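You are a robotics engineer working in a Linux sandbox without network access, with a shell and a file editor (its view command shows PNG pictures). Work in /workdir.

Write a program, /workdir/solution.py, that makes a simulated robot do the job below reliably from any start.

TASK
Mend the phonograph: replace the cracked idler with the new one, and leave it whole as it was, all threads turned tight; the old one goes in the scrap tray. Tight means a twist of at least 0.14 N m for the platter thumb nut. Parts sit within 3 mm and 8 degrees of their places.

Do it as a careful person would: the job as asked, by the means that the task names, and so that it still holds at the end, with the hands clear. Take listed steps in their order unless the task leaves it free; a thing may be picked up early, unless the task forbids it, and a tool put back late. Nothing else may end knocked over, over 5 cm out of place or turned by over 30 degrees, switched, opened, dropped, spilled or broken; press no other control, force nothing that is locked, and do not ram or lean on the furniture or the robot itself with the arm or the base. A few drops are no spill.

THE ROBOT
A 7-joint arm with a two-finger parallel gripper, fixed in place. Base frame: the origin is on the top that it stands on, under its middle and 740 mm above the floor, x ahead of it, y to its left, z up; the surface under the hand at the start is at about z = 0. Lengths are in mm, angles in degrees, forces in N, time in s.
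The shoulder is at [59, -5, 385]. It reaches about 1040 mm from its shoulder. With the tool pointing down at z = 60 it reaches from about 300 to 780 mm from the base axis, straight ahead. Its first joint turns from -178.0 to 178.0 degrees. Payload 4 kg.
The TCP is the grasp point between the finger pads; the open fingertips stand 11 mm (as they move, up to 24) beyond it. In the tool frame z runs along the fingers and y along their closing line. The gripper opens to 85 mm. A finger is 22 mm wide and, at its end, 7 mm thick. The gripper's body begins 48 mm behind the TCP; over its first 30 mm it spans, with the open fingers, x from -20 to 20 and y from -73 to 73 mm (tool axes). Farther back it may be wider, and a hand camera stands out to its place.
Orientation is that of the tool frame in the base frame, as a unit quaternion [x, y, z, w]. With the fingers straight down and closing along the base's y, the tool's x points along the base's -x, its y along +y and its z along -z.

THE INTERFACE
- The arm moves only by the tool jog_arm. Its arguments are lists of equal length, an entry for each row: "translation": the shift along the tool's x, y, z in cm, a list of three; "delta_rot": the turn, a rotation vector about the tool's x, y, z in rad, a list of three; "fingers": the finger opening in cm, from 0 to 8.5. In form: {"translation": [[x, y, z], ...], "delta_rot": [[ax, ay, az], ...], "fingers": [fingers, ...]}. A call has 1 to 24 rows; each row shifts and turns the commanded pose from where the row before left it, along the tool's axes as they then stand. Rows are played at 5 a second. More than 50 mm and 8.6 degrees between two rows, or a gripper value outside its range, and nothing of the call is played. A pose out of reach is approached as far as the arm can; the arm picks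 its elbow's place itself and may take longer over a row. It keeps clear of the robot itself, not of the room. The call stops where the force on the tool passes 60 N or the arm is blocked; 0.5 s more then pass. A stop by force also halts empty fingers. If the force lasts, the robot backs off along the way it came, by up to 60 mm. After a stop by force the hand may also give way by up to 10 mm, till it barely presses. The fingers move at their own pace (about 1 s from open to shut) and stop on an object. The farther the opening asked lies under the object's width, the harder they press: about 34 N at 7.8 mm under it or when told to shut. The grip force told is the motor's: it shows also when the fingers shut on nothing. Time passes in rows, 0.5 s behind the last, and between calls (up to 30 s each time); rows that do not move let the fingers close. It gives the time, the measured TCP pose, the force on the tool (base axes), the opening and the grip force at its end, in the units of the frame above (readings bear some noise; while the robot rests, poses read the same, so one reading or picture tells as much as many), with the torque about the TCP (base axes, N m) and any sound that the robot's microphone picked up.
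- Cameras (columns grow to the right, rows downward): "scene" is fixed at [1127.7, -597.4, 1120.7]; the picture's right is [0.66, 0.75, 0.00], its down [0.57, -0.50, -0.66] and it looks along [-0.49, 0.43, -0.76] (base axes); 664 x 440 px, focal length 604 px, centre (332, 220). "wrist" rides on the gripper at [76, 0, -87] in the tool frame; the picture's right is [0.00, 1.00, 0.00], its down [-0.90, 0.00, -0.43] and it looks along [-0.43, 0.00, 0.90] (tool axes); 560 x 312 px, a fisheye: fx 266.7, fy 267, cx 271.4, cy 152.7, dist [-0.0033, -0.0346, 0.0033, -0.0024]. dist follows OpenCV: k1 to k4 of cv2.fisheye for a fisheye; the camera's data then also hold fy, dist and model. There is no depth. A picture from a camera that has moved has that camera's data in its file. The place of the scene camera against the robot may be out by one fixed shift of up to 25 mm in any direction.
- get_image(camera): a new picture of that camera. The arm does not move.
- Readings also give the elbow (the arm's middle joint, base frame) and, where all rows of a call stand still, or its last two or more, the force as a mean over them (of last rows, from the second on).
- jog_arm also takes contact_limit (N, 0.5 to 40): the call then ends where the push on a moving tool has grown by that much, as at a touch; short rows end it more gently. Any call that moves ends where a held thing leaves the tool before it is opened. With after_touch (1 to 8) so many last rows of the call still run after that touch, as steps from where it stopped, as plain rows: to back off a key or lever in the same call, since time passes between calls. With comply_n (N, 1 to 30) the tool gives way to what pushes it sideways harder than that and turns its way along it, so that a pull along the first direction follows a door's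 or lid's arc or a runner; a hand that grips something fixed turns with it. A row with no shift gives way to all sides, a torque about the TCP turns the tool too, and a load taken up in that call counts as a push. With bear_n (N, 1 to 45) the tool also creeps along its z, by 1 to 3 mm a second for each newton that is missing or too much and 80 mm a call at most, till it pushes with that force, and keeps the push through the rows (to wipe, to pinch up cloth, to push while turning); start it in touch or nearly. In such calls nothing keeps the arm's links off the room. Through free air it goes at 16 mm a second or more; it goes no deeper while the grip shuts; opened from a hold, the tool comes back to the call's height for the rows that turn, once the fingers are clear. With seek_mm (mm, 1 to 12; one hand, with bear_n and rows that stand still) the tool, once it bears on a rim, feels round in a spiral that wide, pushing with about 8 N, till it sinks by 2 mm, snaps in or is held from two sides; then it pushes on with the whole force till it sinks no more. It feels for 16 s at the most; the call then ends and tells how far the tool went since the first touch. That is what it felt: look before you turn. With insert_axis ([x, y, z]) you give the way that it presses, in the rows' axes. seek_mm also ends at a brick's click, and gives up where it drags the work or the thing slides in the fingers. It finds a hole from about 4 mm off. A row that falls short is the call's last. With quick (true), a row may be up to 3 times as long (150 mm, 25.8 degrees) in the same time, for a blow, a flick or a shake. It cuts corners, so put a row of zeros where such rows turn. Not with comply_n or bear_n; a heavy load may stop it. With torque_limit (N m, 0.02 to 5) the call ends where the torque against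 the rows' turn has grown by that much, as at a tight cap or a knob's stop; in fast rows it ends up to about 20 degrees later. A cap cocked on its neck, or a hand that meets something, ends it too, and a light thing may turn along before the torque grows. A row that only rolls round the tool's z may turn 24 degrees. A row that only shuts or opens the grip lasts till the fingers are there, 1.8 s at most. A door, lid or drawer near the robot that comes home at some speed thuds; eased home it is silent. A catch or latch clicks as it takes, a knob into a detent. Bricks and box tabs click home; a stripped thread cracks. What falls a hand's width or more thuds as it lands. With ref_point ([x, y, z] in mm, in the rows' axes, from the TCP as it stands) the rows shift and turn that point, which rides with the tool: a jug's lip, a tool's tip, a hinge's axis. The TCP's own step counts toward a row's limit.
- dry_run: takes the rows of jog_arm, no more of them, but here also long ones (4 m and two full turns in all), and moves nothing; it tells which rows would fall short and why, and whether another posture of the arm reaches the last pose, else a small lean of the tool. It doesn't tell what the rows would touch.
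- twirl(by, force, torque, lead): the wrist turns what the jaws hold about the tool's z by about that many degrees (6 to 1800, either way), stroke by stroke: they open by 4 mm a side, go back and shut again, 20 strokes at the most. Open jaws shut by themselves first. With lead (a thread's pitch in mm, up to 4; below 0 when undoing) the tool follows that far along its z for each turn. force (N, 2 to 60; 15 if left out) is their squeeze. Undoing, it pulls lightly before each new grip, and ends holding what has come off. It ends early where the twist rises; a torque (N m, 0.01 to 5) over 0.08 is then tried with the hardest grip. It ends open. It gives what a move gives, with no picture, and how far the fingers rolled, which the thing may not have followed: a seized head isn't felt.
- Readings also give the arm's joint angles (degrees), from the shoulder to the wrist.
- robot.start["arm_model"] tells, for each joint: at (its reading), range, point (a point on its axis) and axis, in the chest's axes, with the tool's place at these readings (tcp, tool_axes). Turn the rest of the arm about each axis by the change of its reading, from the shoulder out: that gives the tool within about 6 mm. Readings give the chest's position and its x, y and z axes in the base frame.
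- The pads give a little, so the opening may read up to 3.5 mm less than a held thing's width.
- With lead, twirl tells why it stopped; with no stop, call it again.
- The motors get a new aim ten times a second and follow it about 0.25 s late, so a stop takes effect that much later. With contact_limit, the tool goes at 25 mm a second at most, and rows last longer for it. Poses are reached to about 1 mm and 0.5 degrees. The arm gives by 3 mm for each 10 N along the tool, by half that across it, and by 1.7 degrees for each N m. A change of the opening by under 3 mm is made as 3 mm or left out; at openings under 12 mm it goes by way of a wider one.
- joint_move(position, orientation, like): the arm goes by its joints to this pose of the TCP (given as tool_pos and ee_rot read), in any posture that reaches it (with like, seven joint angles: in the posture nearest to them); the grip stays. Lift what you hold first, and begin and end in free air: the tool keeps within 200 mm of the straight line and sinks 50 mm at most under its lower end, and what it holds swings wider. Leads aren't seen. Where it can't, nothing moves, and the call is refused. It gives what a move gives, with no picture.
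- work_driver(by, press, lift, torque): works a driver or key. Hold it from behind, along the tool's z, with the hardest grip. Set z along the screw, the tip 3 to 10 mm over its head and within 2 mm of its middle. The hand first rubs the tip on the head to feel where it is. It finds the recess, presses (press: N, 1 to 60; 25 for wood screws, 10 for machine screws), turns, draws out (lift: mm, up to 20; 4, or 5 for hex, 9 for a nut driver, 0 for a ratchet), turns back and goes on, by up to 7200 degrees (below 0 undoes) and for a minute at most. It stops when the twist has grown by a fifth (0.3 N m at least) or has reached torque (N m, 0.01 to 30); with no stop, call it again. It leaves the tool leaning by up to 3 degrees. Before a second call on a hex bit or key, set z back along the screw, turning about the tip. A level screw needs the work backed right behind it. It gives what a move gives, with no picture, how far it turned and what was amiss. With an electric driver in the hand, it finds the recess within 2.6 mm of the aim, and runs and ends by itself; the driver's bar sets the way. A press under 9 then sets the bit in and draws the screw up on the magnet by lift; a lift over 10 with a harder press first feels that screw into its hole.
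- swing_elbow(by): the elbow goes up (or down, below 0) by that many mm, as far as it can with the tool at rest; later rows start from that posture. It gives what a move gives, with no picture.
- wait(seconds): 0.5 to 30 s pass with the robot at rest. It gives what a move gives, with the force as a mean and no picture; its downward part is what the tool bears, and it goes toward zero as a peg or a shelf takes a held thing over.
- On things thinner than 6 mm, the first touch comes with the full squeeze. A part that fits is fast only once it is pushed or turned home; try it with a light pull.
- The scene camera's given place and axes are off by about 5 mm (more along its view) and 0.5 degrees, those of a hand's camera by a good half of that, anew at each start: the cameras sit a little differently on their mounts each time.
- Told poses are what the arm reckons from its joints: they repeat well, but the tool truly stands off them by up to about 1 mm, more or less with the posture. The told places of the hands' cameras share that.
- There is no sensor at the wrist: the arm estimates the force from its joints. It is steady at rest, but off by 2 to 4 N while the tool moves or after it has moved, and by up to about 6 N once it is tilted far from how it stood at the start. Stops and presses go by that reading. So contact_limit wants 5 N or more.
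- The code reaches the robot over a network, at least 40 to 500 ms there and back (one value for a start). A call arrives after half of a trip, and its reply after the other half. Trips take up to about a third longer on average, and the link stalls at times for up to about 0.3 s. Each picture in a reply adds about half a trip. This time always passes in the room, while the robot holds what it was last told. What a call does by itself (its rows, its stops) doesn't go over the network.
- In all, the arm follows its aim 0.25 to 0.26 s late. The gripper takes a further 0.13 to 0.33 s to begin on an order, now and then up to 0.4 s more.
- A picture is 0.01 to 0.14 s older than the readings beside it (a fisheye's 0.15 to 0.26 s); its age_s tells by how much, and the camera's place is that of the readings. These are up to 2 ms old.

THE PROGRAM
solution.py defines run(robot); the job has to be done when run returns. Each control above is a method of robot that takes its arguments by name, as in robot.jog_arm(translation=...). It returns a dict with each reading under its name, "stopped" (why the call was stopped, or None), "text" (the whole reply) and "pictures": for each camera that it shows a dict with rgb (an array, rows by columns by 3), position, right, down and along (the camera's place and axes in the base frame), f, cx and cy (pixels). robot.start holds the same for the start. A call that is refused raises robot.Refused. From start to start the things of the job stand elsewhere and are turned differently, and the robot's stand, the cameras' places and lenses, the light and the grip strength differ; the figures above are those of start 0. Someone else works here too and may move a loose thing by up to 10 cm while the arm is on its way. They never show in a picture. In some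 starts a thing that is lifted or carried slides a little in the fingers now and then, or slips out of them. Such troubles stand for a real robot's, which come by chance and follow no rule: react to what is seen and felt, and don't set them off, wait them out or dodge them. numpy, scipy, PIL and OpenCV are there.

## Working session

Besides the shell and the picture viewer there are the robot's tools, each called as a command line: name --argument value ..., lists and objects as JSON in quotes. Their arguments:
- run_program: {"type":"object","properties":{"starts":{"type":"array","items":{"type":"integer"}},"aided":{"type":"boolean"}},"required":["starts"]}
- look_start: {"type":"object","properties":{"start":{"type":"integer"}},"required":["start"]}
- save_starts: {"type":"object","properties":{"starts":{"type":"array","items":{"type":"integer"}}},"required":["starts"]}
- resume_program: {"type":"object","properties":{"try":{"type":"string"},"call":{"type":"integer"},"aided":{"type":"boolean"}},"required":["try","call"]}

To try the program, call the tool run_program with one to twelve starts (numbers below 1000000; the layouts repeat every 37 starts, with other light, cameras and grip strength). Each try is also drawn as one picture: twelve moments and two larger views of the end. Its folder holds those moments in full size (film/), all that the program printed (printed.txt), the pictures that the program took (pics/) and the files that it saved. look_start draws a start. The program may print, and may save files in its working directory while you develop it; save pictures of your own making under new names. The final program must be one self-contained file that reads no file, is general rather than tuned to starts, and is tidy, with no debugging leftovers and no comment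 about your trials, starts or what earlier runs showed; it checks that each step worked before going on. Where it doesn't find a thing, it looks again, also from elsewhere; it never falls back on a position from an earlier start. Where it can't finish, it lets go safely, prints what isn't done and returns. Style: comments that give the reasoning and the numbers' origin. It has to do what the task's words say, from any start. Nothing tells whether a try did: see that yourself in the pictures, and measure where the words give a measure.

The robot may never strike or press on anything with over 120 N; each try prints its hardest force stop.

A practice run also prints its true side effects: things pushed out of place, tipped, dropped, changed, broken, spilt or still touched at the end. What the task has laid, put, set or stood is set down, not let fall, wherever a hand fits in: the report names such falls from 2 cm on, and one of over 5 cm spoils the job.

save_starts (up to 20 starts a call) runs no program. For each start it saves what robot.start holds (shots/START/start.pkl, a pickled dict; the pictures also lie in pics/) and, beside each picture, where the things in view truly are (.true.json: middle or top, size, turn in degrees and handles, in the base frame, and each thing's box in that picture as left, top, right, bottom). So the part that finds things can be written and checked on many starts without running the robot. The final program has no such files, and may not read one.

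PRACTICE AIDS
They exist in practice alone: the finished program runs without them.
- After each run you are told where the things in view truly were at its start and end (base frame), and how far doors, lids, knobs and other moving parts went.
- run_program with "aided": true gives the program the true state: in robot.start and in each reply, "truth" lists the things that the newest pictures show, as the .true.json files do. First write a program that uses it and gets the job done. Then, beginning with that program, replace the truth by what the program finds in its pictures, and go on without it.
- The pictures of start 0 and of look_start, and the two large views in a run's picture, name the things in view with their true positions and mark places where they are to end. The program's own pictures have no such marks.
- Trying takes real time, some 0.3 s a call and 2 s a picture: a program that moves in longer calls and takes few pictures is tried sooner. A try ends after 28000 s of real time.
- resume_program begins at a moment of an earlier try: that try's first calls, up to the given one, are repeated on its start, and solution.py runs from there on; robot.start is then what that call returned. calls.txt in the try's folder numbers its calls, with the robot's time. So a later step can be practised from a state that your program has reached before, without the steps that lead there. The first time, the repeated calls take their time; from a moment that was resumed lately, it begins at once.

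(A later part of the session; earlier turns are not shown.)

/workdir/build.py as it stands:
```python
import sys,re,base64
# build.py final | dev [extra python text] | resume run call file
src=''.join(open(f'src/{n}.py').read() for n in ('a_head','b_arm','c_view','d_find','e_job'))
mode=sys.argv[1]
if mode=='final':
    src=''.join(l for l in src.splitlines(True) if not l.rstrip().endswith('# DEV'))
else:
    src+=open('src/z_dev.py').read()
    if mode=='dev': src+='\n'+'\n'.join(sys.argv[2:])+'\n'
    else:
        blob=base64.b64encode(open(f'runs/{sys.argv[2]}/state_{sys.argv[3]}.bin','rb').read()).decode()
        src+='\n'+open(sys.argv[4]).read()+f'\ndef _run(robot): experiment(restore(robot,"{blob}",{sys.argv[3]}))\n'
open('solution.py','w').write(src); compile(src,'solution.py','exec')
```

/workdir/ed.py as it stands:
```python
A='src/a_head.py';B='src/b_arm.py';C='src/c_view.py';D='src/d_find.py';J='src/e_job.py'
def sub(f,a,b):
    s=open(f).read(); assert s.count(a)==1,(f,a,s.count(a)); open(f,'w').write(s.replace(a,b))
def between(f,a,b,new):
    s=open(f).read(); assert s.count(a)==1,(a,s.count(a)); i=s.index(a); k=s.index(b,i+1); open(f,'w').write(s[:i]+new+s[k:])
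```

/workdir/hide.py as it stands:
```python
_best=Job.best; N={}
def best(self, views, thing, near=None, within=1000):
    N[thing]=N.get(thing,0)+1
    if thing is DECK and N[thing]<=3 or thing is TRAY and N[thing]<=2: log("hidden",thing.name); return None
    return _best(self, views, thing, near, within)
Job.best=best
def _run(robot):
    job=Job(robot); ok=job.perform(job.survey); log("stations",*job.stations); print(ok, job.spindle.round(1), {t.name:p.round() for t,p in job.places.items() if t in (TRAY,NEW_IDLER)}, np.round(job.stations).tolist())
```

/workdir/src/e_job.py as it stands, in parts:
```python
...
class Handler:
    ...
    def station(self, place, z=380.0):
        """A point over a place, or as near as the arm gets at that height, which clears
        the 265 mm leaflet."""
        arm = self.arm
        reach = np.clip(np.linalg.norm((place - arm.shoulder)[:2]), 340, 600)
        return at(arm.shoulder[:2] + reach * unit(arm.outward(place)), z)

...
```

```bash
cd /workdir && sed -n 1,560p src/e_job.py
```

```text
# ------------------------------------------------------- looking and handling

HOVER = 55.0    # from this far back the camera sees a part clear of the fingers
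HALF_FINGER = 11.0
PITCHES = (0, 4, -4, 8, -8, 12, -12, 16, -16, 20, 25, 30, 35, 40, 45)
# The hand as balls (x, y, z in the tool frame; radius): links, camera, wrist.
HAND = ((0, 55, -35, 20), (0, -55, -35, 20), (75, 0, -85, 55), (0, 0, -150, 55))
SWEEP = 140.0   # all of these stay within this radius of the tool's axis
# The pitches between which a part is tipped over.  The cap topples from 59 degrees on,
# the nut from 70, the idler from 77.
SWINGS = {CAP: (45, -23), NUT: (55, -33), NEW_IDLER: (55, -33)}


def by_score(hit):
    return hit[0]


def tilt(axis, heading):
    """The pitch at which the fingers lie along an axis, seen across that heading."""
    return -float(np.degrees(np.arctan2(axis[:2] @ unit(heading), axis[2])))


@dataclass
class Hold:
    """How a part sits in the fingers: it stands upright when the tool has this pitch."""
    part: Thing
    pitch: float
    offset: np.ndarray          # the part's foot in the tool frame
    seen: np.ndarray = None     # the same as the camera saw it when the fingers had shut

    @classmethod
    def plan(cls, part, pitch):
        """A leaning finger's lower corner keeps the height of a straight one's end, and
        the tool's axis crosses the part's 4 mm over its top: the pads then cover most."""
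        lean = np.radians(abs(pitch))
        crossing = part.height + 4
        from_tips = (crossing - part.tips - HALF_FINGER * np.sin(lean)) / np.cos(lean)
        return cls(part, pitch, np.array([0, 0, tip_reach(part.width) - from_tips])
                   - crossing * tool_frame(0, pitch)[2])

    def tcp(self, foot, heading):
        return foot - tool_frame(heading, self.pitch) @ self.offset


@dataclass
class Loss:
    """Where a thing was last, and what has been tried since."""
    place: np.ndarray
    searches: int = 0
    stances: list = field(default_factory=list)     # those that missed it
    vacant: list = field(default_factory=list)      # places where it only seemed to be


class Handler:
    """Finds things, picks them up, carries them and sets them down."""

    def __init__(self, robot):
        self.robot = robot
        self.arm = Arm(robot)
        eye = View(robot.start["pictures"]["wrist"])
        self.eye_place = (eye.told_position - self.arm.pos) @ self.arm.frame
        self.eye_axes = eye.told_axes @ self.arm.frame
        self.scene = View(robot.start["pictures"]["scene"])
        self.mount, self.gains, self.mat_light = np.zeros(6), np.ones(3), None
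        self.places = {}        # where each thing's foot was last seen or set
        self.losses = {}        # for things that are no longer there
        self.room = None
        self.stations = []      # points from which the hand camera sees the whole table
        self.kept_free = None   # where the platter is to go
        self.stances = {}       # the heading and pitch for each part on its pin
        self.hold = None
        self.spindle = self.stud = None
        self.troubled = False   # whether anything has gone wrong so far

    def seat(self, part):
        return at(self.stud if part in ON_STUD else self.spindle, SEAT[part])

    def seated(self, part):
        return part in self.places and self.places[part][2] > Room.LOW

    def in_tray(self, foot):
        """An idler's middle lies within 45 mm of the tray's if it is inside, else 72 mm off."""
        return TRAY in self.places and np.linalg.norm((foot - self.places[TRAY])[:2]) < 45

    def lose(self, thing):
        if thing in self.places:
            self.losses[thing] = Loss(self.places.pop(thing))

    # ---- looking

    def look(self):
        """A picture of the hand camera.  The hand's pose is taken from the camera's,
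        which is read after the arm has settled."""
        picture = self.robot.get_image(camera="wrist")["pictures"]["wrist"]
        view = View(picture, self.mount, self.gains)
        frame = view.told_axes.T @ self.eye_axes
        view.hand = (view.told_position - frame @ self.eye_place, frame, self.arm.width)
        keep(self, view)  # DEV
        return view

    def look_round(self, point, rolls=(-144, -72, 0, 72, 144)):
        """Pictures at several rolls of the hand: each shows a band along the closing line."""
        arm, views = self.arm, []
        if arm.wrist_roll() * rolls[0] < 0:
            rolls = rolls[::-1]
        for roll in rolls:
            arm.move(point, arm.outward(point) + roll, rest=2)
            views.append(self.look())
        return views

    def station(self, place, z=380.0):
        """A point over a place, or as near as the arm gets at that height, which clears
        the 265 mm leaflet."""
        arm = self.arm
        reach = np.clip(np.linalg.norm((place - arm.shoulder)[:2]), 340, 600)
        return at(arm.shoulder[:2] + reach * unit(arm.outward(place)), z)

    def best(self, views, thing, near=None, within=1000):
        """Where a thing scores best in these views, or None."""
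        near = at(self.arm.shoulder, 0) if near is None else near
        on_table = self.room and thing is not DECK and near[2] < 10
        allowed = self.room.on_table if on_table else None
        score, foot = max((spot(v, thing, near, within, allowed) for v in views), key=by_score)
        log("best", thing.name, score, foot)  # DEV
        return foot if score > 0.62 else None

    def find_mark(self, views, part, near, within):
        """The best score for a small part's mark on all that it can rest on, and its foot."""
        room, step = self.room, max(1.5, part.radius / 8)
        heights = room.heights(part)
        free = np.all([room.distance(foot) > (thing.width + part.radius) / 2
                       for thing, foot in self.places.items() if thing not in (part, TRAY)], axis=0)
        if part in self.losses:
            # A part that falls from a hand's height, or is moved, mostly stays within 100 mm.
            distance = room.distance(self.losses[part].place)
            free = free * np.interp(distance, [100, 350], [1.35, 0.55])
            for place in self.losses[part].vacant:
                free[room.distance(place) < 10] *= 0.3
        if part is NUT and TRAY in self.places:
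            # The tray's inner corners look a little like the nut.
            free = free * np.where(room.distance(self.places[TRAY]) < TRAY.radius + 5, 0.4, 1)
        # Table or tray; mat or plate, whose edge it may overhang; round its own seat, where
        # the bare pin looks a little like the cap.
        off_pin = room.distance(self.seat(part))
        grounds = [(0, free * room.top * (heights <= room.LOW)),
                   *((z, free * ndimage.binary_dilation(heights == z, iterations=2))
                     for z in (MAT.height, room.PLATE, SEAT[PLATTER] + MAT.height)),
                   (SEAT[part], (off_pin < 24) * np.where((part is CAP) & (off_pin < 8), 0.3, 1))]
        hits = [(0, near)]
        for z, ground in grounds:
            feet = grid(near, within, step, z)
            weights = room.sample(ground, feet)
            if weights.any():
                scores = part.mark.scores(views, feet, step, room.hides) * weights
                hits.append((scores.max(), feet.reshape(-1, 3)[scores.argmax()]))
        log("marks", part.name, *[x for hit in hits[1:] for x in hit])  # DEV
        return max(hits, key=by_score)

    def find(self, views, thing, near, within):
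        """A thing's likeliest score, foot and axis.  A score of 1 is the least to go by,
        and 2 leaves no doubt."""
        if thing is PLATTER:
            pose = fallen_platter(views, near, self.mat_light)
            if pose and pose[0][2] > 8:
                return 2, *pose
        elif thing.mark:
            score, foot = self.find_mark(views, thing, near, within)
            if score > 1:
                # The fit's lean scatters by up to 15 degrees on an idler that lies flat.
                pose = (foot, UP) if thing in (NUT, CAP) else idler_pose(views, thing, foot)
                return score, *(pose if 0.4 < pose[1][2] < np.cos(np.radians(15)) else (foot, UP))
            # On its side it shows by its colour alone, which counts only near where it fell.
            if thing in self.losses:
                near, within = self.losses[thing].place, min(within, 170)
        foot = self.best(views, thing, at(near, 0), within)
        if foot is None and thing is NEW_IDLER:
            foot = idler_on_edge(views, self.room, near, self.mat_light)
        return (0 if foot is None else 1 if thing.mark else 2), foot, UP

    def search(self, thing):
        """Look for a thing round its last place, then from the stations.  A part that may
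        have fallen is fetched into the open, so that it ends on the table in any case."""
        arm, room = self.arm, self.room
        self.lose(thing)
        points, hits = list(self.stations), []
        if thing in self.losses:
            # From 230 mm up the cap is still 14 pixels wide.  Each new search looks from
            # another side and lower down, where other things glare or hide it.
            loss = self.losses[thing]
            again, loss.searches = loss.searches > 0, loss.searches + 1
            wanted = loss.place[:2] + 70 * again * unit(135 * loss.searches)
            reach = room.distance(arm.shoulder)
            free = (room.leeway > SWEEP) & (reach > 340) & (reach < 700)
            nearest = room.points[free][room.distance(wanted)[free].argmin()]
            points.insert(0, at(nearest, 180 if again else 230))
        self.rise(max(200 - arm.aim[2], 0))
        self.spread(OPEN)
        self.untwist()
        for point in points:
            self.travel(point, arm.outward(point) + arm.wrist_roll())
            hits.append(self.find(self.look_round(point), thing, point, 1.6 * point[2]))
            if hits[-1][0] > 1.9:
                break
        score, foot, axis = max(hits, key=by_score)
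        log("found", thing.name, score, foot, axis)  # DEV
        if score < 1 and thing is CAP:
            # Back on its stud, it does not show against the new idler's bright face.
            foot = self.seat(CAP)
        elif score < 1:
            raise Trouble(f"the {thing.name} is not to be seen")
        # The cracked idler may stay in the tray, unless it leans on the wall and can be had.
        scrapped = (thing is OLD_IDLER and self.in_tray(foot)
                    and (axis[2] == 1 or len(self.losses[thing].stances) > 1))
        if (thing.mark or foot[2] > 0) and not scrapped:
            self.salvage(thing, foot, axis)
        else:
            self.places[thing] = foot

    def hover(self, part, foot, heading, pitch):
        """Go where the open fingers point at a part, and look."""
        self.spread(part.width + 16)
        self.untwist()
        tcp = Hold.plan(part, pitch).tcp(foot, heading)
        self.travel(tcp - HOVER * tool_frame(heading, pitch)[:, 2], heading, pitch)
        return self.look()

    def measure(self, view, thing, near):
        """A thing's place by its rims (None: not there), and whether the view was
        straight enough and the fit good enough to work by it."""
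        foot, share = fit_rims(view, thing.rims, near)
        if share < 0.8:
            # Someone may have moved it by up to 100 mm.
            found = self.best([view], thing, near, 110)
            if found is None:
                return None, False
            foot, share = fit_rims(view, thing.rims, found)
        log("measure", thing.name, foot, share, "last", near, "tcp", self.arm.pos, self.arm.reply["joint angles"])  # DEV
        return foot, share > 0.55 and np.linalg.norm(foot - near) < 8

    def locate(self, part, pitch=None):
        """Hover over a part on the table and measure its place; returns the stance."""
        for _ in range(5):
            if part not in self.places:
                self.search(part)
            last = self.places[part]
            stance = self.stance(part, last, pitch)
            foot, sure = self.measure(self.hover(part, last, *stance), part, last)
            if foot is None:
                self.search(part)
                continue
            self.places[part] = foot
            if sure:
                return stance
            if np.linalg.norm(foot - last) < 5:
                # It is there, but leans or is partly hidden: fetch it into the open.
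                self.salvage(part, foot, UP)
        raise Trouble(f"the {part.name} cannot be made out")

    # ---- planning

    def stance(self, part, foot, pitch=None, headings=None, axis=UP, lean_cost=60, shunned=()):
        """The heading and pitch that reach a part with the most room for the hand.  The
        pitch counts from the part's axis, which has to lean along the heading.  Costs are
        in degrees of roll: a gap of 20 mm is free, one of 0 costs as much as a lean of 7."""
        arm, room = self.arm, self.room
        outward = arm.outward(foot)
        span = part.width / 2 + 12
        balls = np.array([(0, y, z, 10) for y in (-span, span) for z in (15, -10)] + list(HAND))
        heights = room.heights(part)
        near = (room.distance(foot) < 220) & (heights > foot[2] + part.tips + 2) & ~room.open_air
        columns = np.r_[np.c_[room.points[near][:, :2], heights[near]], [[0, 0, 0]]]
        options = []
        for heading in outward + np.arange(-135, 136, 15) if headings is None else headings:
            for lean in PITCHES if pitch is None else [pitch]:
                tool_pitch = lean + tilt(axis, heading)
                frame = tool_frame(heading, tool_pitch)
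                tcp = foot - frame @ Hold.plan(part, lean).offset
                if not all(arm.reaches(tcp + up * UP, heading, tool_pitch) for up in (0, 80)):
                    continue
                centres = tcp + balls[:, :3] @ frame.T
                gaps = centres[:, None] - columns
                gaps[..., 2] = np.maximum(gaps[..., 2], 0)
                gaps = np.linalg.norm(gaps, axis=-1).min(1) - balls[:, 3]
                # The camera also has to stay off the table.
                gaps[-2] = min(gaps[-2], centres[-2, 2] - 25)
                misses = sum(abs(wrap(heading - h)) < 40 and abs(lean - p) < 8 for h, p in shunned)
                cost = (abs(wrap(heading - outward)) + lean_cost * abs(lean) + 600 * misses
                        + 30 * abs(tilt(axis, heading + 90)) + sum(np.maximum(20 - gaps, 0) ** 2))
                options.append((cost, heading, lean))
        if not options:
            raise OutOfReach(f"the {part.name} is out of reach")
        return min(options)[1:]

    def leaning_room(self, part, feet, headings, pitch):
        """The least gap, up to 30 mm, round a hand that leans far over to take a part at
        each of these places.  The palm and the wrist then come low as well."""
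        room = self.room
        heights = room.heights(part) * ~room.open_air
        gaps = np.full(headings.shape, 30.0)
        wrist = (0, 0, -self.arm.hand_length, 60)
        for x, y, z, radius in (*HAND, (0, 0, -75, 35), (0, 0, -230, 50), wrist):
            ahead, left, up = tool_frame(0, pitch) @ [x, y, z - tip_reach(part.width)]
            free = room.clearance(heights > max(part.tips + up - radius, 0))
            offsets = np.moveaxis(ahead * unit(headings) + left * unit(headings + 90), 0, -1)
            gaps = np.minimum(gaps, room.sample(free, feet[:, :2] + offsets) - radius)
        return gaps

    def parking(self, part, near, pitches, shunned=()):
        """Bare table near a place, with room for the hand, in reach at these pitches and
        by a way that is wide enough.  Nearer than 340 mm the wrist stands straight.
        Costs are in mm of detour."""
        arm, room = self.arm, self.room
        free = room.clearance(room.heights(part) > 0)
        reach = room.distance(arm.shoulder)
        cost = (room.distance(near) + 5 * np.maximum(part.radius + 65 - free, 0)
                + 3 * np.maximum(SWEEP + 10 - room.leeway, 0) + 10 * np.maximum(340 - reach, 0))
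        for place in shunned:
            cost += 1000 * (room.distance(place) < 2 * part.radius + 12)
        if part is not PLATTER and self.seated(PLATTER):
            cost += 10 * np.maximum(PLATTER.radius + 80 - room.distance(self.kept_free), 0)
        # The robot's mast stands behind its shoulder.
        usable = ((free > part.radius + 12) & (reach > 275) & (reach < 830)
                  & (room.points[..., 0] > 80))
        feet, cost = room.points[usable], cost[usable]
        if max(pitches) > 8:
            gaps = self.leaning_room(part, feet, arm.outward(feet), max(pitches))
            cost += 30 * np.maximum(10 - gaps, 0)
        width = min(part.radius + 15, room.sample(room.leeway, near))
        for foot in feet[np.argsort(cost)]:
            poses = [(Hold.plan(part, p).tcp(foot, heading), heading, p)
                     for p in pitches for heading in [arm.outward(foot) + 135 * (p < 0)]]
            if (all(arm.reaches(tcp + up * UP, *rest) for tcp, *rest in poses for up in (0, 130))
                    and room.sample(room.leeway, self.route(near[:2], foot[:2])).min() >= width):
                return foot
        raise Trouble(f"there is no room for the {part.name}")

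    def turning_place(self, part, near):
        """The place and heading with the most room to tip a part over, and the least gap
        round the hand there.  It swings across the line of reach: along it, the wrist
        would pass through straight."""
        arm, room = self.arm, self.room
        reach = room.distance(arm.shoulder)
        free = room.clearance(room.heights(part) > 0)
        usable = (reach > 340) & (reach < 700) & (free > part.radius + 25)
        feet = room.points[usable]
        headings = arm.outward(feet) + np.c_[[-120, -105, -90, -75, 75, 90, 105, 120]]
        gaps = np.minimum(*(self.leaning_room(part, feet, headings, p) for p in SWINGS[part]))
        # The part moves by up to 30 mm as it topples.
        cost = (room.distance(near) + 4 * np.maximum(430 - reach, 0)
                + 20 * np.maximum(part.radius + 50 - free, 0))
        cost = cost[usable] - 30 * gaps + 1000 * (gaps < 0)
        for way, cell in zip(*np.unravel_index(np.argsort(cost, axis=None), cost.shape)):
            if all(arm.reaches(at(feet[cell], z), headings[way, cell], pitch)
                   for z in (20, 100) for pitch in SWINGS[part]):
                log("turning place", feet[cell], headings[way, cell] - arm.outward(feet[cell]), gaps[way, cell])  # DEV
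                return feet[cell], headings[way, cell], gaps[way, cell]
        raise Trouble(f"there is no room for the {part.name}")

    def route(self, start, goal, under=None):
        """A way with one bend: off tall things, within the arm's ring of reach, and
        rather round what is `under` than over it."""
        room, shoulder = self.room, self.arm.shoulder[:2]
        bends = grid((start + goal) / 2, 240, 20, 0).reshape(-1, 1, 3)[..., :2]
        shares = np.linspace(0, 1, 60)[:, None]
        ways = np.hstack([start + shares * (bends - start), bends + shares * (goal - bends)])
        reach = np.linalg.norm(ways - shoulder, axis=-1)
        ends = reach[0, [0, -1]]
        tight = (np.maximum(SWEEP - room.sample(room.leeway, ways), 0) / 20) ** 2
        beyond = np.maximum(min(300, *ends) - reach, 0) + np.maximum(reach - max(680, *ends), 0)
        steps = np.linalg.norm(np.diff(ways, axis=1), axis=-1)
        over = 0 if under is None else room.sample(1.5 * (under > 0) + under / 40, ways)
        cost = (steps * (1 + tight + beyond + over)[:, 1:]).sum(1)
        return ways[np.argmin(cost + 0.01 * np.ptp(steps, axis=1))]

    # ---- moving

    def spread(self, opening):
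        if self.arm.fingers != opening:
            self.arm.set_fingers(opening)

    def travel(self, goal, heading, pitch=0.0):
        """Go to a pose over the table, no higher than what lies on the way demands."""
        arm, room, hold = self.arm, self.room, self.hold
        path = [goal]
        if np.linalg.norm((goal - arm.aim)[:2]) > 25:
            heights = room.heights(hold and hold.part)
            # A load passes 14 mm over things and bare fingers 25, with 20 mm to spare
            # sideways.  The links and the camera are wider, but ride higher.
            radius, drop = (hold.part.radius, hold.offset[2] + 14) if hold else (45, 50)
            under = room.highest(heights, radius + 20)
            way = self.route(arm.aim[:2], goal[:2], under if hold else None)
            lean = max(np.radians(abs(pitch)), np.linalg.norm(split_frame(arm.aim_frame)[1]))
            links, camera = (room.sample(room.highest(heights, r), way) for r in (90, SWEEP))
            need = np.max([room.sample(under, way) + drop + 10 * lean,
                           links + 5 + 50 * lean, camera - 20 + 110 * lean], axis=0)
            if max(arm.aim[2], goal[2]) > room.TALL:
                need[room.sample(room.leeway, way) < 85] = room.TALL + 10
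            # Rise once and sink once.
            need = np.minimum(np.maximum.accumulate(need), np.maximum.accumulate(need[::-1])[::-1])
            floor = min(arm.aim[2], goal[2]) if hold else np.linspace(arm.aim[2], goal[2], len(way))
            path = [*np.c_[way, np.maximum(need, floor)], goal]
        arm.move(path, heading, pitch, step=15 if hold else 30, rest=2)

    def rise(self, by, **options):
        self.arm.move(self.arm.aim + by * UP, **options)

    def untwist(self):
        """Changing the posture swings the hand wide, so that is done high up."""
        arm = self.arm
        if arm.twisted():
            arm.follow(at(arm.aim, 380))
            arm.unfold(self.station(arm.aim))

    # ---- holding

    def held_foot(self):
        return self.arm.pos + self.arm.frame @ self.hold.offset

    def holds(self, part):
        return abs(self.arm.width - part.width) < 2.5

    def empty(self):
        """Whichever way a part has turned in the fingers, it is 11 mm thick at least."""
        return not 6 < self.arm.width < self.hold.part.width + 6

    def check_hold(self):
        if self.empty():
            raise Trouble(f"the {self.hold.part.name} slipped out of the fingers")

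    def seen_in_hand(self, view, sunk=0.0):
        """The held part's foot in the tool frame, sought that much lower than it was taken."""
        tcp, frame, _ = view.hand
        expected = tcp + frame @ self.hold.offset - sunk * UP
        foot, share = fit_rims(view, self.hold.part.rims, expected)
        return (foot + sunk * UP - tcp) @ frame, share

    def check_slide(self):
        """A part that stays put reads the same within 1 mm.  One that has sunk in the
        fingers does so when it is sought that much lower, and is still true to its pin.
        After any other slide it has to be taken afresh."""
        view, hold = self.look(), self.hold
        fits = [(np.linalg.norm(seen - hold.seen), sunk) for sunk in range(12)
                for seen, share in [self.seen_in_hand(view, sunk)] if share > 0.55]
        shift, sunk = min(fits, default=(np.inf, 0))
        log("in hand", shift, sunk, len(fits))  # DEV
        if shift > 1.3:
            raise Trouble(f"the {hold.part.name} slid in the fingers")
        hold.offset -= sunk * self.arm.frame[2]

    def reach_down(self, part, heading, pitch):
        """From the hover, put the open fingers round the part just measured."""
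        tcp = Hold.plan(part, pitch).tcp(self.places[part], heading)
        if not self.arm.follow(tcp, step=5, contact_limit=8):
            self.lose(part)
            raise Trouble(f"the fingers met something on their way to the {part.name}")

    def close_on(self, part, heading, pitch):
        arm = self.arm
        self.reach_down(part, heading, pitch)
        arm.set_fingers(0)
        log("grip", part.name, arm.pos, arm.width, arm.force, arm.reply["grip_force"])  # DEV
        if not self.holds(part):
            self.lose(part)
            raise Trouble(f"the fingers missed the {part.name}")
        # Closing centres the part between the pads, or the hand on the part.
        arm.resync()
        self.hold = Hold(part, pitch, arm.frame.T @ (self.places[part] - arm.pos) * [1, 0, 1])
        self.hold.seen = self.seen_in_hand(self.look())[0]

    def lift_clear(self):
        """Straight up till the held part is 12 mm over whatever stands beneath it."""
        room, part, foot = self.room, self.hold.part, self.held_foot()
        beneath = room.sample(room.highest(room.heights(part), part.radius + 5), foot)
        self.rise(max(beneath + 12 - foot[2], 5), step=5)
        self.check_hold()

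    def carry(self, foot, heading):
        self.travel(self.hold.tcp(foot, heading), heading, self.hold.pitch)
        self.check_hold()

    def lower(self, z, limit=6):
        """Let the held part down till it touches or its foot is at z; returns its height.
        The force reading is off by up to 4 N on the move, so 6 N is the lightest touch."""
        arm = self.arm
        arm.follow(arm.aim + [0, 0, z - self.held_foot()[2]], step=2.5, contact_limit=limit)
        log("lower", self.hold.part.name, self.held_foot(), arm.force, arm.width, arm.reply["stopped"])  # DEV
        self.check_hold()
        return self.held_foot()[2]

    def let_go(self, z, spare=16):
        """Leave the held part where it is, resting at height z.  The fingers open only
        `spare` wider than it, so as to meet nothing beside it."""
        part = self.hold.part
        self.places[part] = at(self.held_foot(), z)
        self.hold = None
        self.spread(part.width + spare)
        self.rise(HOVER)

    def park(self, *pitches):
        """Set the held part on the table, where it can be taken at these pitches too."""
        part, pitch = self.hold.part, self.hold.pitch
        near, shunned, before = self.held_foot(), [], 0
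        for _ in range(3):
            foot = self.parking(part, near, (pitch, *pitches), shunned)
            self.carry(foot + [0, 0, 25], self.stance(part, foot, pitch)[0])
            touch = self.lower(-5)
            # The part may have sunk in the fingers.  The lowest loose thing is 11 mm high:
            # a touch from there up means one is in the way, unless it comes twice alike.
            if touch < 10.5 or abs(touch - before) < 3:
                return self.let_go(0)
            before = touch
            shunned.append(foot)
            self.rise(25)
        raise Trouble(f"no free place takes the {part.name}")

    def pick(self, part, pitch=None):
        """Pick a part off the table; with `pitch`, so that it is upright at that pitch."""
        try:
            stance = self.locate(part, pitch)
        except OutOfReach:
            if pitch is None:
                raise
            # Too far out for that pitch: take it as the arm can, and set it nearer.
            self.pick(part)
            self.park(pitch)
            stance = self.locate(part, pitch)
        self.close_on(part, *stance)
        self.rise(25, step=10)
        self.check_hold()

    # ---- fallen parts

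    def ease_to(self, tcp):
        """Go to a place that is known to some 3 mm only; at a touch, draw back a little."""
        arm = self.arm
        way = tcp - arm.aim
        if not arm.follow(tcp, step=3, contact_limit=6):
            arm.move(arm.aim - 2.5 * way / np.linalg.norm(way))

    def salvage(self, part, foot, axis):
        """Take a part from where it has fallen and set it on the table.  Beside a wall the
        fingers do well to lean; the platter's place, though, was chosen for one pitch."""
        arm = self.arm
        self.lose(part)
        loss = self.losses.setdefault(part, Loss(foot))
        planned = self.stances[PLATTER][1] if part is PLATTER and len(loss.stances) < 2 else None
        try:
            heading, pitch = self.stance(part, foot, planned, axis=axis, lean_cost=12,
                                         shunned=loss.stances)
        except OutOfReach:
            heading, pitch = self.stance(part, foot, axis=axis, shunned=loss.stances)
        loss.stances.append((heading, pitch))
        hold, lean = Hold.plan(part, pitch), pitch + tilt(axis, heading)
        frame = tool_frame(heading, lean)
        tcp = foot - frame @ hold.offset
        self.spread(part.width + 16)
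        self.travel(tcp - HOVER * frame[:, 2], heading, lean)
        self.look()  # DEV
```

```bash
cd /workdir && sed -n 560,1107p src/e_job.py
```

```text
        self.look()  # DEV
        self.ease_to(tcp)
        arm.set_fingers(0)
        log("salvage", part.name, foot, axis, heading - arm.outward(foot), pitch, lean, "short", (tcp - arm.pos) @ frame[:, 2], arm.width)  # DEV
        arm.resync()
        self.hold = hold
        if self.empty():
            self.hold = None
            if np.linalg.norm(tcp - arm.pos) < 5:
                loss.vacant.append(foot)
            raise Trouble(f"the fingers missed the fallen {part.name}")
        self.lift_clear()
        arm.move(arm.aim, heading, pitch)
        self.stow()

    def stow(self):
        """Set down a part that is held anyhow; one that is to be fitted, right way up."""
        arm, part = self.arm, self.hold.part
        if part not in SWINGS:
            return self.park()
        foot, heading, gap = self.turning_place(part, self.held_foot())
        # A part that lay on its side is now held by its ends or across them.  Either way
        # it is put down with its axis along the heading.
        across = heading - 90 * np.sign(wrap(heading - arm.outward(foot)))
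        self.carry(foot + 25 * UP, across if arm.width < part.width - 3 else heading)
        self.lower(-5)
        self.let_go(0)
        self.lose(part)
        for _ in range(6):
            self.untwist()
            self.travel(at(foot, 130), arm.outward(foot))
            views = self.look_round(arm.aim, (-110, 0, 110))
            score, seen, _ = self.find(views, part, foot, 60)
            self.losses[part].place = foot = seen if score >= 1 else foot
            # Closing across the heading, the fingers measure its height if it lies.
            width = self.gauge(part, foot, across)
            lying = width < part.width - 3
            if not lying and not upside_down(views, part, foot):
                break
            if width < 6 or gap < -5:
                raise Trouble(f"the {part.name} cannot be tipped over where it is")
            self.tip_over(part, foot, heading, lying)
        else:
            raise Trouble(f"the {part.name} does not come to stand upright")
        self.places[part] = foot
        if self.seated(PLATTER) and np.linalg.norm(foot - self.kept_free) < PLATTER.radius + 45:
            self.pick(part)
            self.park()

    def gauge(self, part, foot, heading):
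        """Close the fingers on a part for a moment; returns its width between them."""
        arm, tcp = self.arm, Hold.plan(part, 0).tcp(foot, heading)
        self.spread(part.width + 16)
        self.travel(tcp + 45 * UP, heading)
        self.ease_to(tcp)
        arm.set_fingers(0)
        width = arm.width
        log("probe", foot, arm.width)  # DEV
        self.spread(part.width + 12)
        self.rise(HOVER)
        return width

    def tip_over(self, part, foot, heading, lying):
        """Turn a part by a quarter: the fingers' lower corners take it and swing it past
        its point of balance, and it falls the rest."""
        arm, (take, leave) = self.arm, SWINGS[part]
        before, after = tool_frame(heading, take), tool_frame(heading, leave)
        tip = tip_reach(part.width)
        middle = foot + (part.radius if lying else part.height / 2) * UP
        # At both ends of the swing the lower corners are 1.5 mm over the table.
        start = foot + 1.5 * UP - before @ [-HALF_FINGER, 0, tip]
        end = at(foot - after @ before.T @ (middle - start), 1.5 - after[2] @ [HALF_FINGER, 0, tip])
        arm.move(start + 60 * UP, heading, take)
        arm.move(start + 5 * UP)
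        self.ease_to(start)
        arm.set_fingers(0)
        log("tip over", arm.pos - start, arm.width, arm.reply["joint angles"])  # DEV
        self.hold = Hold(part, take, before.T @ (foot - start))
        self.check_hold()
        self.rise(part.radius)
        arm.move(end + part.radius * UP, heading, leave)
        self.ease_to(end)
        log("tipped", arm.pos - end, arm.width, arm.reply["joint angles"])  # DEV
        self.hold = None
        self.spread(part.width + 12)
        self.rise(HOVER)


# -------------------------------------------------------------------- the job

STROKE = 280.0  # degrees of the nut for each grip; the last joint has 350
THREAD = 6.0    # the nut runs six turns of 1 mm from where its thread catches
TIGHT = 0.14    # N m, from the task


class Job(Handler):
    """The steps of the repair."""

    def survey(self):
        self.room = None
        self.map_table(self.find_deck())
        self.stances[NUT] = self.arm.outward(self.spindle), 0
        self.plan_platter()

    def find_deck(self):
        """Find the phonograph and calibrate the hand camera on it.  The scene camera only
        gives the first hint: it may be 25 mm out.  Returns the pictures from high up."""
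        arm = self.arm
        hint = self.best([self.scene], DECK)
        point = self.station(arm.pos if hint is None else hint)
        arm.move(at(arm.pos, max(arm.pos[2], point[2])))
        arm.unfold(point)
        for _ in range(4):
            views = self.look_round(point)
            deck = self.best(views, DECK, at(point, 0), 200)
            if deck is not None:
                break
            # It is not under the hand: go over where it shows, or else look from higher up.
            hint = self.best(views, DECK)
            point = point + 50 * UP if hint is None else self.station(hint)
        else:
            raise Trouble("the phonograph is not to be seen")
        self.stations = [point]
        mat = mat_colour(views, deck)
        self.gains, self.mat_light = self.gains * (mat.mean() - 5) / (mat - 5), lightness(mat)
        self.mount, deck, _ = calibrate(views, deck)
        close = (self.look_round(at(deck, 230), (-120, 0, 120))
                 + self.look_round(at(deck, 170), (-90, 0, 90)))
        self.mount, self.spindle, share = calibrate(views + close, deck)
        log("calibrated", self.mount[:3], np.degrees(self.mount[3:]), self.spindle, share, self.gains)  # DEV
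        if share < 0.7:
            raise Trouble("the platter's outline does not fit")
        for view in views:
            view.gains = self.gains
        for thing in (DECK, PLATTER, NUT):
            self.places[thing] = self.seat(thing)
        return views

    def map_table(self, views):
        """The table runs on beyond what these views show: look again from its other end,
        and while the tray or the new idler is missing, from where the hand has not been."""
        arm, room = self.arm, Room(views, self.places, self.scene)
        reach = room.distance(arm.shoulder)
        low, high = (650, 900) if room.sample(reach, self.spindle) < 500 else (200, 450)
        other_end = (room.fixed == 0) & (reach > low) & (reach < high)
        point = self.station(room.points[other_end].mean(0))
        arm.move(at(arm.aim, 310))
        for retries in (2, 1, 0):
            self.stations.append(point)
            views = views + self.look_round(point)
            # The tray is sought without a map, on which it would stand as an obstacle.
            self.room = None
            for thing in (TRAY, NEW_IDLER):
                foot = self.best(views, thing)
                if foot is not None:
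                    self.places[thing] = foot
                self.room = room = Room(views, self.places, self.scene)
            if not retries or TRAY in self.places and NEW_IDLER in self.places:
                break
            apart = np.min([room.distance(station) for station in self.stations], axis=0)
            usable = (room.leeway > 85) & (reach > 340) & (reach < 600)
            point = self.station(room.points[usable][apart[usable].argmax()])
            self.travel(point, arm.outward(point))
        dump_room(self)  # DEV

    def plan_platter(self):
        """The platter is hardest to find room for; held at a pitch it goes farther out."""
        for pitch in (0, 4, 8, 12, 16):
            try:
                self.kept_free = self.parking(PLATTER, self.seat(PLATTER), [pitch])
                self.stances[PLATTER] = self.stance(PLATTER, self.seat(PLATTER), pitch)
                return
            except Trouble:
                continue
        raise Trouble("there is no room for the platter")

    # ---- parts on their pins

    def sight_pin(self, part, thing):
        """Hover over a part's seat and measure a thing on its pin.  Returns how far that
        is from where it was thought to be, or None if it cannot be made out."""
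        near = self.seat(thing)
        for _ in range(3):
            view = self.hover(part, at(near, SEAT[part]), *self.stances[part])
            foot, sure = self.measure(view, thing, near)
            if sure:
                return (foot - self.seat(thing))[:2]
            near = near if foot is None else foot
        return None

    def shift_pin(self, part, shift):
        """Measurements agree within 2 mm.  A shift of over 4 means that the deck has been
        pushed, with both its pins."""
        both = np.linalg.norm(shift) > 4 and self.stud is not None
        if both or part in ON_STUD:
            self.stud = self.stud + shift
        if both or part not in ON_STUD:
            self.spindle = self.spindle + shift

    def sight_seat(self, part):
        """Measure a part's pin anew by the wheel that is on it; returns the change in mm."""
        idler = OLD_IDLER if self.seated(OLD_IDLER) else NEW_IDLER
        shift = self.sight_pin(part, idler if part in ON_STUD else DECK)
        if shift is None:
            raise Trouble(f"the seat of the {part.name} cannot be made out")
        self.shift_pin(part, shift)
        return np.linalg.norm(shift)

    def check_deck(self):
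        """A part that falls on the deck, or is fetched from it, may push it.  The collar of
        the bare spindle tells of that; a shift under 2 mm is within its measuring error."""
        shift = self.sight_pin(PLATTER, COLLAR) if self.troubled else None
        if shift is not None and np.linalg.norm(shift) > 2:
            self.shift_pin(COLLAR, shift)

    def strain(self, way, done):
        """Pull (1) or push (-1) along a pin till `done` or 48 N; a push fit takes 45 at
        most.  The arm bends aside under such a load, by 0.15 mm for each newton; up to 3 mm
        of that are taken out step by step.  Far out it is soft, and may need 30 mm of lead."""
        arm = self.arm
        rest, z, aside = arm.force, arm.pos[2], np.zeros(2)
        for _ in range(30):
            load = arm.force - rest
            if abs(load[2]) > 48:
                break
            shift = np.clip(aside + 0.15 * load[:2], -3, 3) - aside
            aside += shift
            arm.follow(arm.aim + at(shift, 1.5 * way))
            log("strain", arm.pos, arm.force, arm.width)  # DEV
            if done(arm.pos[2] - z):
                return True
        return False

    def feel_top(self, xy, z, heading, pitch):
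        """Touch a top expected at z with the shut fingertips; returns its height."""
        arm = self.arm
        self.spread(0)
        tips = tip_reach(0) * tool_frame(heading, pitch)[:, 2]
        arm.move(at(xy, z + 12) - tips, heading, pitch, rest=1)
        arm.follow(arm.aim - [0, 0, 17], step=2, contact_limit=6)
        log("top", arm.pos + tips, arm.force, arm.reply["stopped"])  # DEV
        return (arm.pos + tips)[2]

    def take_off(self, part):
        """Take a part off its pin."""
        self.sight_seat(part)
        self.places[part] = self.seat(part)
        if part is NUT:
            self.unscrew()
        else:
            self.close_on(part, *self.stances[part])
        if part is CAP and not self.strain(1, lambda moved: moved > 3):
            raise Trouble("the cap does not come off")
        self.lift_clear()

    def put_on(self, part, rest, play, roll=0):
        """Fetch a part and slide it over its pin till its foot is `rest` over the seat,
        or within `play` of that."""
        arm = self.arm
        if self.seated(part):
            self.clear_away(part)
        if part in (NEW_IDLER, PLATTER):
            self.check_deck()
        heading, pitch = self.stances[part]
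        heading += roll
        self.pick(part, pitch)
        seat = self.seat(part)
        self.carry(seat + [0, 0, ON_TOP[part] + 14], heading)
        if not self.holds(part):
            raise Trouble(f"the {part.name} has turned in the fingers")
        # The bare steel cap does not stand out against the idler; its snap tells later.
        if part is not CAP:
            self.check_slide()
        mark("fit " + part.name, self)  # DEV
        arm.move(self.hold.tcp(seat + [0, 0, ON_TOP[part] + 5], heading), rest=1)
        goal = seat[2] + rest
        for attempt in range(3):
            if attempt:
                # It rests on the pin's tip or on a shoulder: feel round for the way down.
                down = (-arm.frame[2]).tolist()
                arm.follow(arm.aim, rest=2, bear_n=8, seek_mm=5, insert_axis=down)
            if self.lower(goal - 3, 8) < goal + play:
                return
        raise Trouble(f"the {part.name} does not go on")

    # ---- the thumb nut

    def stroke(self, turn, height):
        """Take the nut afresh at that height over its seat and turn it by that many
        degrees, anticlockwise if positive."""
        arm = self.arm
        self.spread(NUT.width + 10)
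        arm.roll_to(-turn / 2)
        heading = arm.outward(self.spindle) - turn / 2
        arm.move(Hold.plan(NUT, 0).tcp(self.seat(NUT) + [0, 0, height], heading), heading)
        arm.set_fingers(0)
        if not self.holds(NUT):
            raise Trouble("the fingers missed the thumb nut")
        arm.roll_to(turn / 2)
        log("stroke", arm.pos, arm.force, arm.twist, arm.width, arm.reply["grip_force"], arm.reply["time_s"])  # DEV

    def comes_away(self):
        """Try the nut with a light pull.  The arm's own give is under 3 mm at that."""
        arm = self.arm
        low, before = arm.aim, arm.pos[2]
        arm.follow(low + [0, 0, 12], step=1.5, contact_limit=7)
        if arm.pos[2] - before > 7:
            return True
        arm.move(low)
        return False

    def unscrew(self):
        """Eight strokes take the nut off; the rest allow for grips that slip."""
        self.reach_down(NUT, *self.stances[NUT])
        for count in range(1, 15):
            self.stroke(STROKE, min(count * STROKE / 360, THREAD))
            if self.comes_away():
                self.hold = Hold.plan(NUT, 0)
                return
        raise Trouble("the thumb nut does not come off")

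    def twist_held(self):
        """The twist that the nut stands while the fingers slip round it.  The reading
        ripples by 0.15 N m every 23 degrees of roll, so it is averaged over two ripples
        and set against the same rolls with open fingers."""
        arm, means = self.arm, []
        for opening in (NUT.width + 10, 0):
            self.spread(NUT.width + 10)
            arm.roll_to(28)
            self.spread(opening)
            readings = []
            for roll in np.linspace(23, -19.2, 12):
                arm.roll_to(roll)
                readings.append(arm.twist)
            means.append(np.mean(readings))
            log("twists", np.array(readings))  # DEV
        log("twist held", means[1] - means[0])  # DEV
        return means[1] - means[0]

    # ---- the steps; each may be begun again after a trouble

    def clear_away(self, part):
        """Take a part off, park it, and see that it stands there."""
        if self.seated(part):
            self.take_off(part)
            self.park()
        self.locate(part)

    def find_stud(self):
        """The cracked idler sits on its stud somewhere under the platter's place."""
        point = at(self.spindle, 200)
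        self.travel(point, self.arm.outward(point))
        views = self.look_round(point, (-45, 45))
        foot = self.best(views, OLD_IDLER, at(self.spindle, SEAT[OLD_IDLER]), PLATTER.radius)
        if foot is None:
            raise Trouble("the cracked idler is not to be seen")
        self.stud = fit_rims(views[-1], OLD_IDLER.rims, foot)[0][:2]
        self.places[OLD_IDLER], self.places[CAP] = self.seat(OLD_IDLER), self.seat(CAP)
        # The fingers close across the line to the spindle, clear of it and of the motor's shaft.
        inward = bearing(self.spindle - self.stud) + 10
        stance = self.stance(OLD_IDLER, foot, headings=(inward, inward + 180))
        self.stances.update(dict.fromkeys(ON_STUD, stance))
        log("stud", self.stud, stance)  # DEV

    def scrap_old_idler(self):
        for thing in (TRAY, OLD_IDLER):
            if thing not in self.places:
                self.search(thing)
        if self.in_tray(self.places[OLD_IDLER]):
            return
        if self.seated(OLD_IDLER):
            self.take_off(OLD_IDLER)
        else:
            self.pick(OLD_IDLER)
        heading = self.approach_tray()
        self.carry(at(self.places[TRAY], TRAY.height + 10), heading)
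        # The table lies 4 mm under the tray's floor, and its rim 18 mm over it.
        if not -2.5 < self.lower(-2) - TRAY_FLOOR < 12:
            raise Trouble("the cracked idler does not meet the tray's floor")
        self.let_go(0, spare=9)
        self.rise(50, rest=2)
        view = self.sight_tray()
        foot = self.best([view], OLD_IDLER, at(self.places[TRAY], TRAY_FLOOR), 60)
        if foot is None or not self.in_tray(foot):
            self.lose(OLD_IDLER)
            raise Trouble("the cracked idler is not in the tray")
        self.places[OLD_IDLER] = at(foot, 0)

    def approach_tray(self):
        """Bring the held idler near the tray and sight that anew; returns the heading."""
        for _ in range(3):
            tray = self.places[TRAY]
            heading, pitch = self.stance(OLD_IDLER, at(tray, TRAY_FLOOR))
            # A lean of 16 degrees leaves the idler's middle 6 mm to settle.
            if abs(pitch - self.hold.pitch) > 16:
                self.park(pitch)
                self.pick(OLD_IDLER, pitch)
            self.hold.pitch = pitch
            # From a little way back the held idler does not hide the tray.
            self.carry(at(tray[:2] - 35 * unit(heading), 50), heading)
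            self.sight_tray()
            if np.linalg.norm(self.places[TRAY] - tray) < 20:
                break
        return heading

    def sight_tray(self):
        view = self.look()
        foot = self.best([view], TRAY, self.places[TRAY], 130)
        if foot is None:
            self.lose(TRAY)
            raise Trouble("the scrap tray has gone from its place")
        self.places[TRAY] = foot
        return view

    def fit_new_idler(self):
        # Off centre it hangs 11 mm high, far more than it can have slid unseen.
        self.put_on(NEW_IDLER, rest=0, play=5)
        self.let_go(SEAT[NEW_IDLER])
        # Seen at a slant, an idler that sits high seems shifted by half its height.
        if self.sight_seat(NEW_IDLER) > 4:
            raise Trouble("the new idler is not down on its stud")

    def fit_cap(self):
        arm = self.arm
        snaps = arm.snaps
        self.put_on(CAP, rest=1.5, play=3)
        self.let_go(SEAT[CAP])
        # The fingertips press it home: the pads alone hold only some 20 N along them.
        top = SEAT[CAP] + CAP.height
        self.feel_top(self.stud, top, *self.stances[CAP])
        over = arm.aim + [0, 0, 6]
        snapped = self.strain(-1, lambda moved: arm.snaps > snaps)
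        arm.move(over)
        home = self.feel_top(self.stud, top, *self.stances[CAP])
        self.rise(HOVER)
        self.look()  # DEV
        if not snapped or abs(home - top) > 3:
            self.lose(CAP)
            raise Trouble("the cap does not snap home")

    def fit_platter(self):
        # Off centre it jams 14 mm high or more.
        self.put_on(PLATTER, rest=0, play=7)
        self.let_go(SEAT[PLATTER])
        self.sight_seat(NUT)

    def start_nut(self):
        """Set the nut on the spindle and give it its first stroke in the same grip."""
        arm = self.arm
        self.put_on(NUT, rest=THREAD + 0.5, play=2.5, roll=STROKE / 2 - 5)
        self.rise(-1)
        arm.roll_to(-STROKE / 2)
        if self.comes_away():
            raise Trouble("the thumb nut's thread does not catch")
        self.places[NUT], self.hold = self.seat(NUT), None
        self.spread(NUT.width + 10)

    def tighten_nut(self):
        """Run the nut down till the fingers slip on it, at about 0.25 N m.  Its top has to
        be down by then, or the twist was that of a crossed thread."""
        arm = self.arm
        height = THREAD - STROKE / 360
        for _ in range(12):
            height -= STROKE / 360
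            self.stroke(-STROKE, max(height, 0))
            if height < 0 and self.twist_held() > TIGHT:
                break
        else:
            raise Trouble("the thumb nut does not get tight")
        self.spread(NUT.width + 10)
        self.rise(25)
        top = SEAT[NUT] + NUT.height
        felt = self.feel_top(self.spindle, top, split_frame(arm.frame)[0], 0)
        self.rise(HOVER)
        if felt > top + 2:
            raise Trouble("the thumb nut is tight before it is down")

    # ---- troubles

    def free_hand(self):
        """After a trouble: set down what is still held, or note where it was lost."""
        arm, hold = self.arm, self.hold
        arm.resync()
        if hold and not self.empty():
            self.lift_clear()
            return self.stow()
        if hold:
            self.places[hold.part], self.hold = self.held_foot(), None
            self.lose(hold.part)
        self.spread(min(arm.width + 16, OPEN))
        arm.follow(arm.aim + np.clip(200 - arm.aim[2], 0, HOVER) * UP)

    def perform(self, step):
        """Try a step till it works.  A refused call or a fit that breaks down on an odd
        picture is met like any other trouble, so that no part is left in the hand."""
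        for attempt in range(8):
            try:
                if attempt:
                    self.free_hand()
                step()
                return True
            except Exception as trouble:
                print("Trouble:", trouble)
                self.troubled = True
                log("TROUBLE", trouble if isinstance(trouble, Trouble) else traceback.format_exc()); mark("trouble", self); self.look()  # DEV
        return False

    def withdraw(self):
        """Leave the hand empty, open and well over everything.  A part that cannot be
        parked is let down where it is."""
        for attempt in range(3):
            try:
                if self.hold and not self.empty():
                    if attempt:
                        self.let_go(self.lower(-5))
                    else:
                        self.free_hand()
                self.spread(min(self.arm.width + 16, OPEN))
                self.rise(np.clip(250 - self.arm.aim[2], 0, 120))
                return self.spread(OPEN)
            except Exception as trouble:
                print("Trouble:", trouble)


def run(robot):
    job = Job(robot)
    steps = [("look over the table", job.survey),
             ("take off the thumb nut", lambda: job.clear_away(NUT)),
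             ("take off the platter", lambda: job.clear_away(PLATTER)),
             ("find the cracked idler", job.find_stud),
             ("take off the cap", lambda: job.clear_away(CAP)),
             ("scrap the cracked idler", job.scrap_old_idler),
             ("fit the new idler", job.fit_new_idler),
             ("fit the cap", job.fit_cap),
             ("fit the platter", job.fit_platter),
             ("start the thumb nut", job.start_nut),
             ("tighten the thumb nut", job.tighten_nut)]
    while steps:
        mark(steps[0][0], job)  # DEV
        if not job.perform(steps[0][1]):
            break
        steps.pop(0)
    job.withdraw()
    job.look()  # DEV
    if steps:
        print("Not done:", ", ".join(name for name, _ in steps))
    else:
        print("The phonograph is mended.")
```

```bash
cd /workdir && python - <<'E'
from ed import *
sub(J,"""            usable = (room.leeway > 85) & (reach > 340) & (reach < 600)
            point = self.station(room.points[usable][apart[usable].argmax()])
""","""            # Ahead of the stand only: beside it the arm folds up against its mast.
            usable = (room.leeway > 85) & (reach > 340) & (reach < 600) & (room.points[..., 0] > 200)
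            point = self.station(room.points[usable][apart[usable].argmax()])
""")
E
awk 'length>100 && !/# DEV/ {print FILENAME": "FNR": "length}' src/*.py; python build.py dev "$(cat hide.py)"; cat src/z_dev.py
```

```text
src/e_job.py: 721: 101
src/z_dev.py: 7: 101
src/z_dev.py: 16: 286
src/z_dev.py: 18: 125
src/z_dev.py: 22: 187
src/z_dev.py: 26: 128
src/z_dev.py: 31: 132
src/z_dev.py: 32: 101
src/z_dev.py: 33: 161
src/z_dev.py: 46: 107
src/z_dev.py: 52: 157
src/z_dev.py: 55: 170
src/z_dev.py: 60: 376
src/z_dev.py: 62: 143


import pickle, time, traceback, warnings
warnings.simplefilter("ignore")
SCENE = [None]; CALLS = [0]; TRUTH = [None]; JOB = [None]; HOOK = [None]
class Spy:
    def __init__(self, robot): self.r = robot; self.start = robot.start; self.Refused = robot.Refused
    def __getattr__(self, name):
        def call(**kw):
            return HOOK[0](real, name, kw) if HOOK[0] else real(**kw)
        def real(**kw):
            CALLS[0] += 1
            reply = getattr(self.r, name)(**kw)
            t = reply.get("text", "")
            if "tool_pos" in reply:
                with open("trace.txt", "a") as o: o.write(f"{CALLS[0]} {name} t={reply['time_s']} p={reply['tool_pos']} j={reply['joint angles']} e={reply['elbow']} f={reply['wrist_force']} m={reply['moment']} w={reply['grip_width']} g={reply['grip_force']} {reply['stopped'] or ''}\n")
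            if "heard" in t: log("HEARD", name, t[t.index("heard"):][:40].replace("\n", " "))
            if reply.get("stopped") and "contact_limit" not in kw and name != "twirl": log("STOPPED", name, reply["stopped"])
            TRUTH[:] = [reply.get("truth")]
            if CALLS[0] > 1100: raise RuntimeError("too many calls")
            if name == "get_image" and "truth" in reply:
                log("   truth", [(x["name"].split()[-2:], x.get("centre", x.get("top")), x.get("tilt")) for x in reply["truth"] if "deck" not in x["name"] and "leaflet" not in x["name"]])
            return reply
        return call
def log(*a):
    f = lambda x: str(np.round(np.asarray(x, float), 2).tolist()) if isinstance(x, (np.ndarray, float, np.floating)) else str(x)
    with open("log.txt", "a") as o: o.write(f"{CALLS[0]:3d} " + " ".join(map(f, a)) + "\n")
def mark(name, job):
    JOB[:] = [job]
    log("==", name, "t=", job.arm.reply["time_s"])
    d = {k: v for k, v in job.__dict__.items() if k not in ("robot", "arm", "room", "places", "hold", "stances", "losses", "scene")}
    d["scene_eye"] = job.scene.position; d["lost"] = {t.name: p.place for t, p in job.losses.items()}
    d["stances"] = {t.name: p for t, p in job.stances.items()}; d["leeway"] = job.room and job.room.leeway.astype(np.int16); d["yaw"] = job.room and job.room.yaw
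    d["places"] = {t.name: p for t, p in job.places.items()}
    d["hold"] = job.hold and (job.hold.part.name, job.hold.pitch, job.hold.offset, job.hold.seen)
    d["fixed"] = job.room and job.room.fixed.astype(np.int16); d["top"] = job.room and job.room.top
    d["arm"] = {k: v for k, v in job.arm.__dict__.items() if k not in ("robot", "reply")}
    d["arm"]["reply"] = {k: v for k, v in job.arm.reply.items() if k != "pictures"}
    import zlib
    open(f"state_{CALLS[0]}.bin", "wb").write(zlib.compress(pickle.dumps(d)))
def restore(robot, blob, calls):
    import zlib, base64
    d = pickle.loads(zlib.decompress(base64.b64decode(blob))); CALLS[0] = calls
    T = {t.name: t for t in globals().values() if isinstance(t, Thing)}
    job = Job.__new__(Job); job.troubled = False; job.__dict__.update(d); job.robot = robot
    job.arm = Arm.__new__(Arm); job.arm.__dict__.update(d["arm"]); job.arm.robot = robot; job.arm.snaps = 0
    job.places = {T[n]: p for n, p in d["places"].items()}
    job.scene = type('S', (), dict(position=d.get('scene_eye', SCENE[0])))
    job.losses = {T[n]: Loss(p) for n, p in d.get('lost', {}).items()}; JOB[:] = [job]
    job.stances = {T[n]: p for n, p in d["stances"].items()}
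    job.hold = d["hold"] and Hold(T[d["hold"][0]], *d["hold"][1:])
    job.room = Room.__new__(Room); job.room.places = job.places; job.room.fixed = d["fixed"].astype(float); job.room.top = d.get("top", job.room.fixed < 100)
    job.room.leeway = d["leeway"].astype(float); job.room.yaw = d["yaw"]
    job.room.points = grid((400, 0), 900, Room.STEP, 0)
    r = job.room; r.open_air = ~np.any([r.sample(r.leeway > 20, r.points + s * (job.scene.position - r.points)) for s in np.linspace(0, 1, 50)], axis=0) & (r.leeway == 0)
    r.top &= r.distance(np.zeros(2)) > 250
    job.room.deck = np.where((job.room.fixed > 30) & (job.room.fixed < 200), job.room.fixed, 0)
    return job
def keep(job, view):
    open(f"view_{CALLS[0]}.bin", "wb").write(pickle.dumps(dict(pic={k: (cv2.imencode(".png", np.asarray(v, np.uint8))[1].tobytes() if k == "rgb" else v) for k, v in view.lens.items()}, mount=job.mount, gains=job.gains, hand=view.hand, truth=TRUTH[0], hold=job.hold and (job.hold.part.name, job.hold.pitch, job.hold.offset), places={t.name: p for t, p in job.places.items()})))
def dump_room(job):
    H = job.room.heights(); cv2.imwrite("room.png", cv2.applyColorMap((np.sqrt(H / 300) * 255).astype(np.uint8), cv2.COLORMAP_JET)[::-1, ::-1])
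_run = run
def run(robot):
    try: _run(Spy(robot))
    except Exception: log(traceback.format_exc()); print("EXC", traceback.format_exc()[-300:])
```

```bash
cd /workdir && python - <<'E'
from ed import *
sub(J,"""            # Ahead of the stand only: beside it the arm folds up against its mast.
            usable = (room.leeway > 85) & (reach > 340) & (reach < 600) & (room.points[..., 0] > 200)
""","""            # Well ahead of the shoulder only, since the robot's mast stands behind it.
            ahead = room.points[..., 0] > 200
            usable = ahead & (room.leeway > 85) & (reach > 340) & (reach < 600)
""")
E
python build.py dev "$(cat hide.py)"
```

```text
(no output)
```

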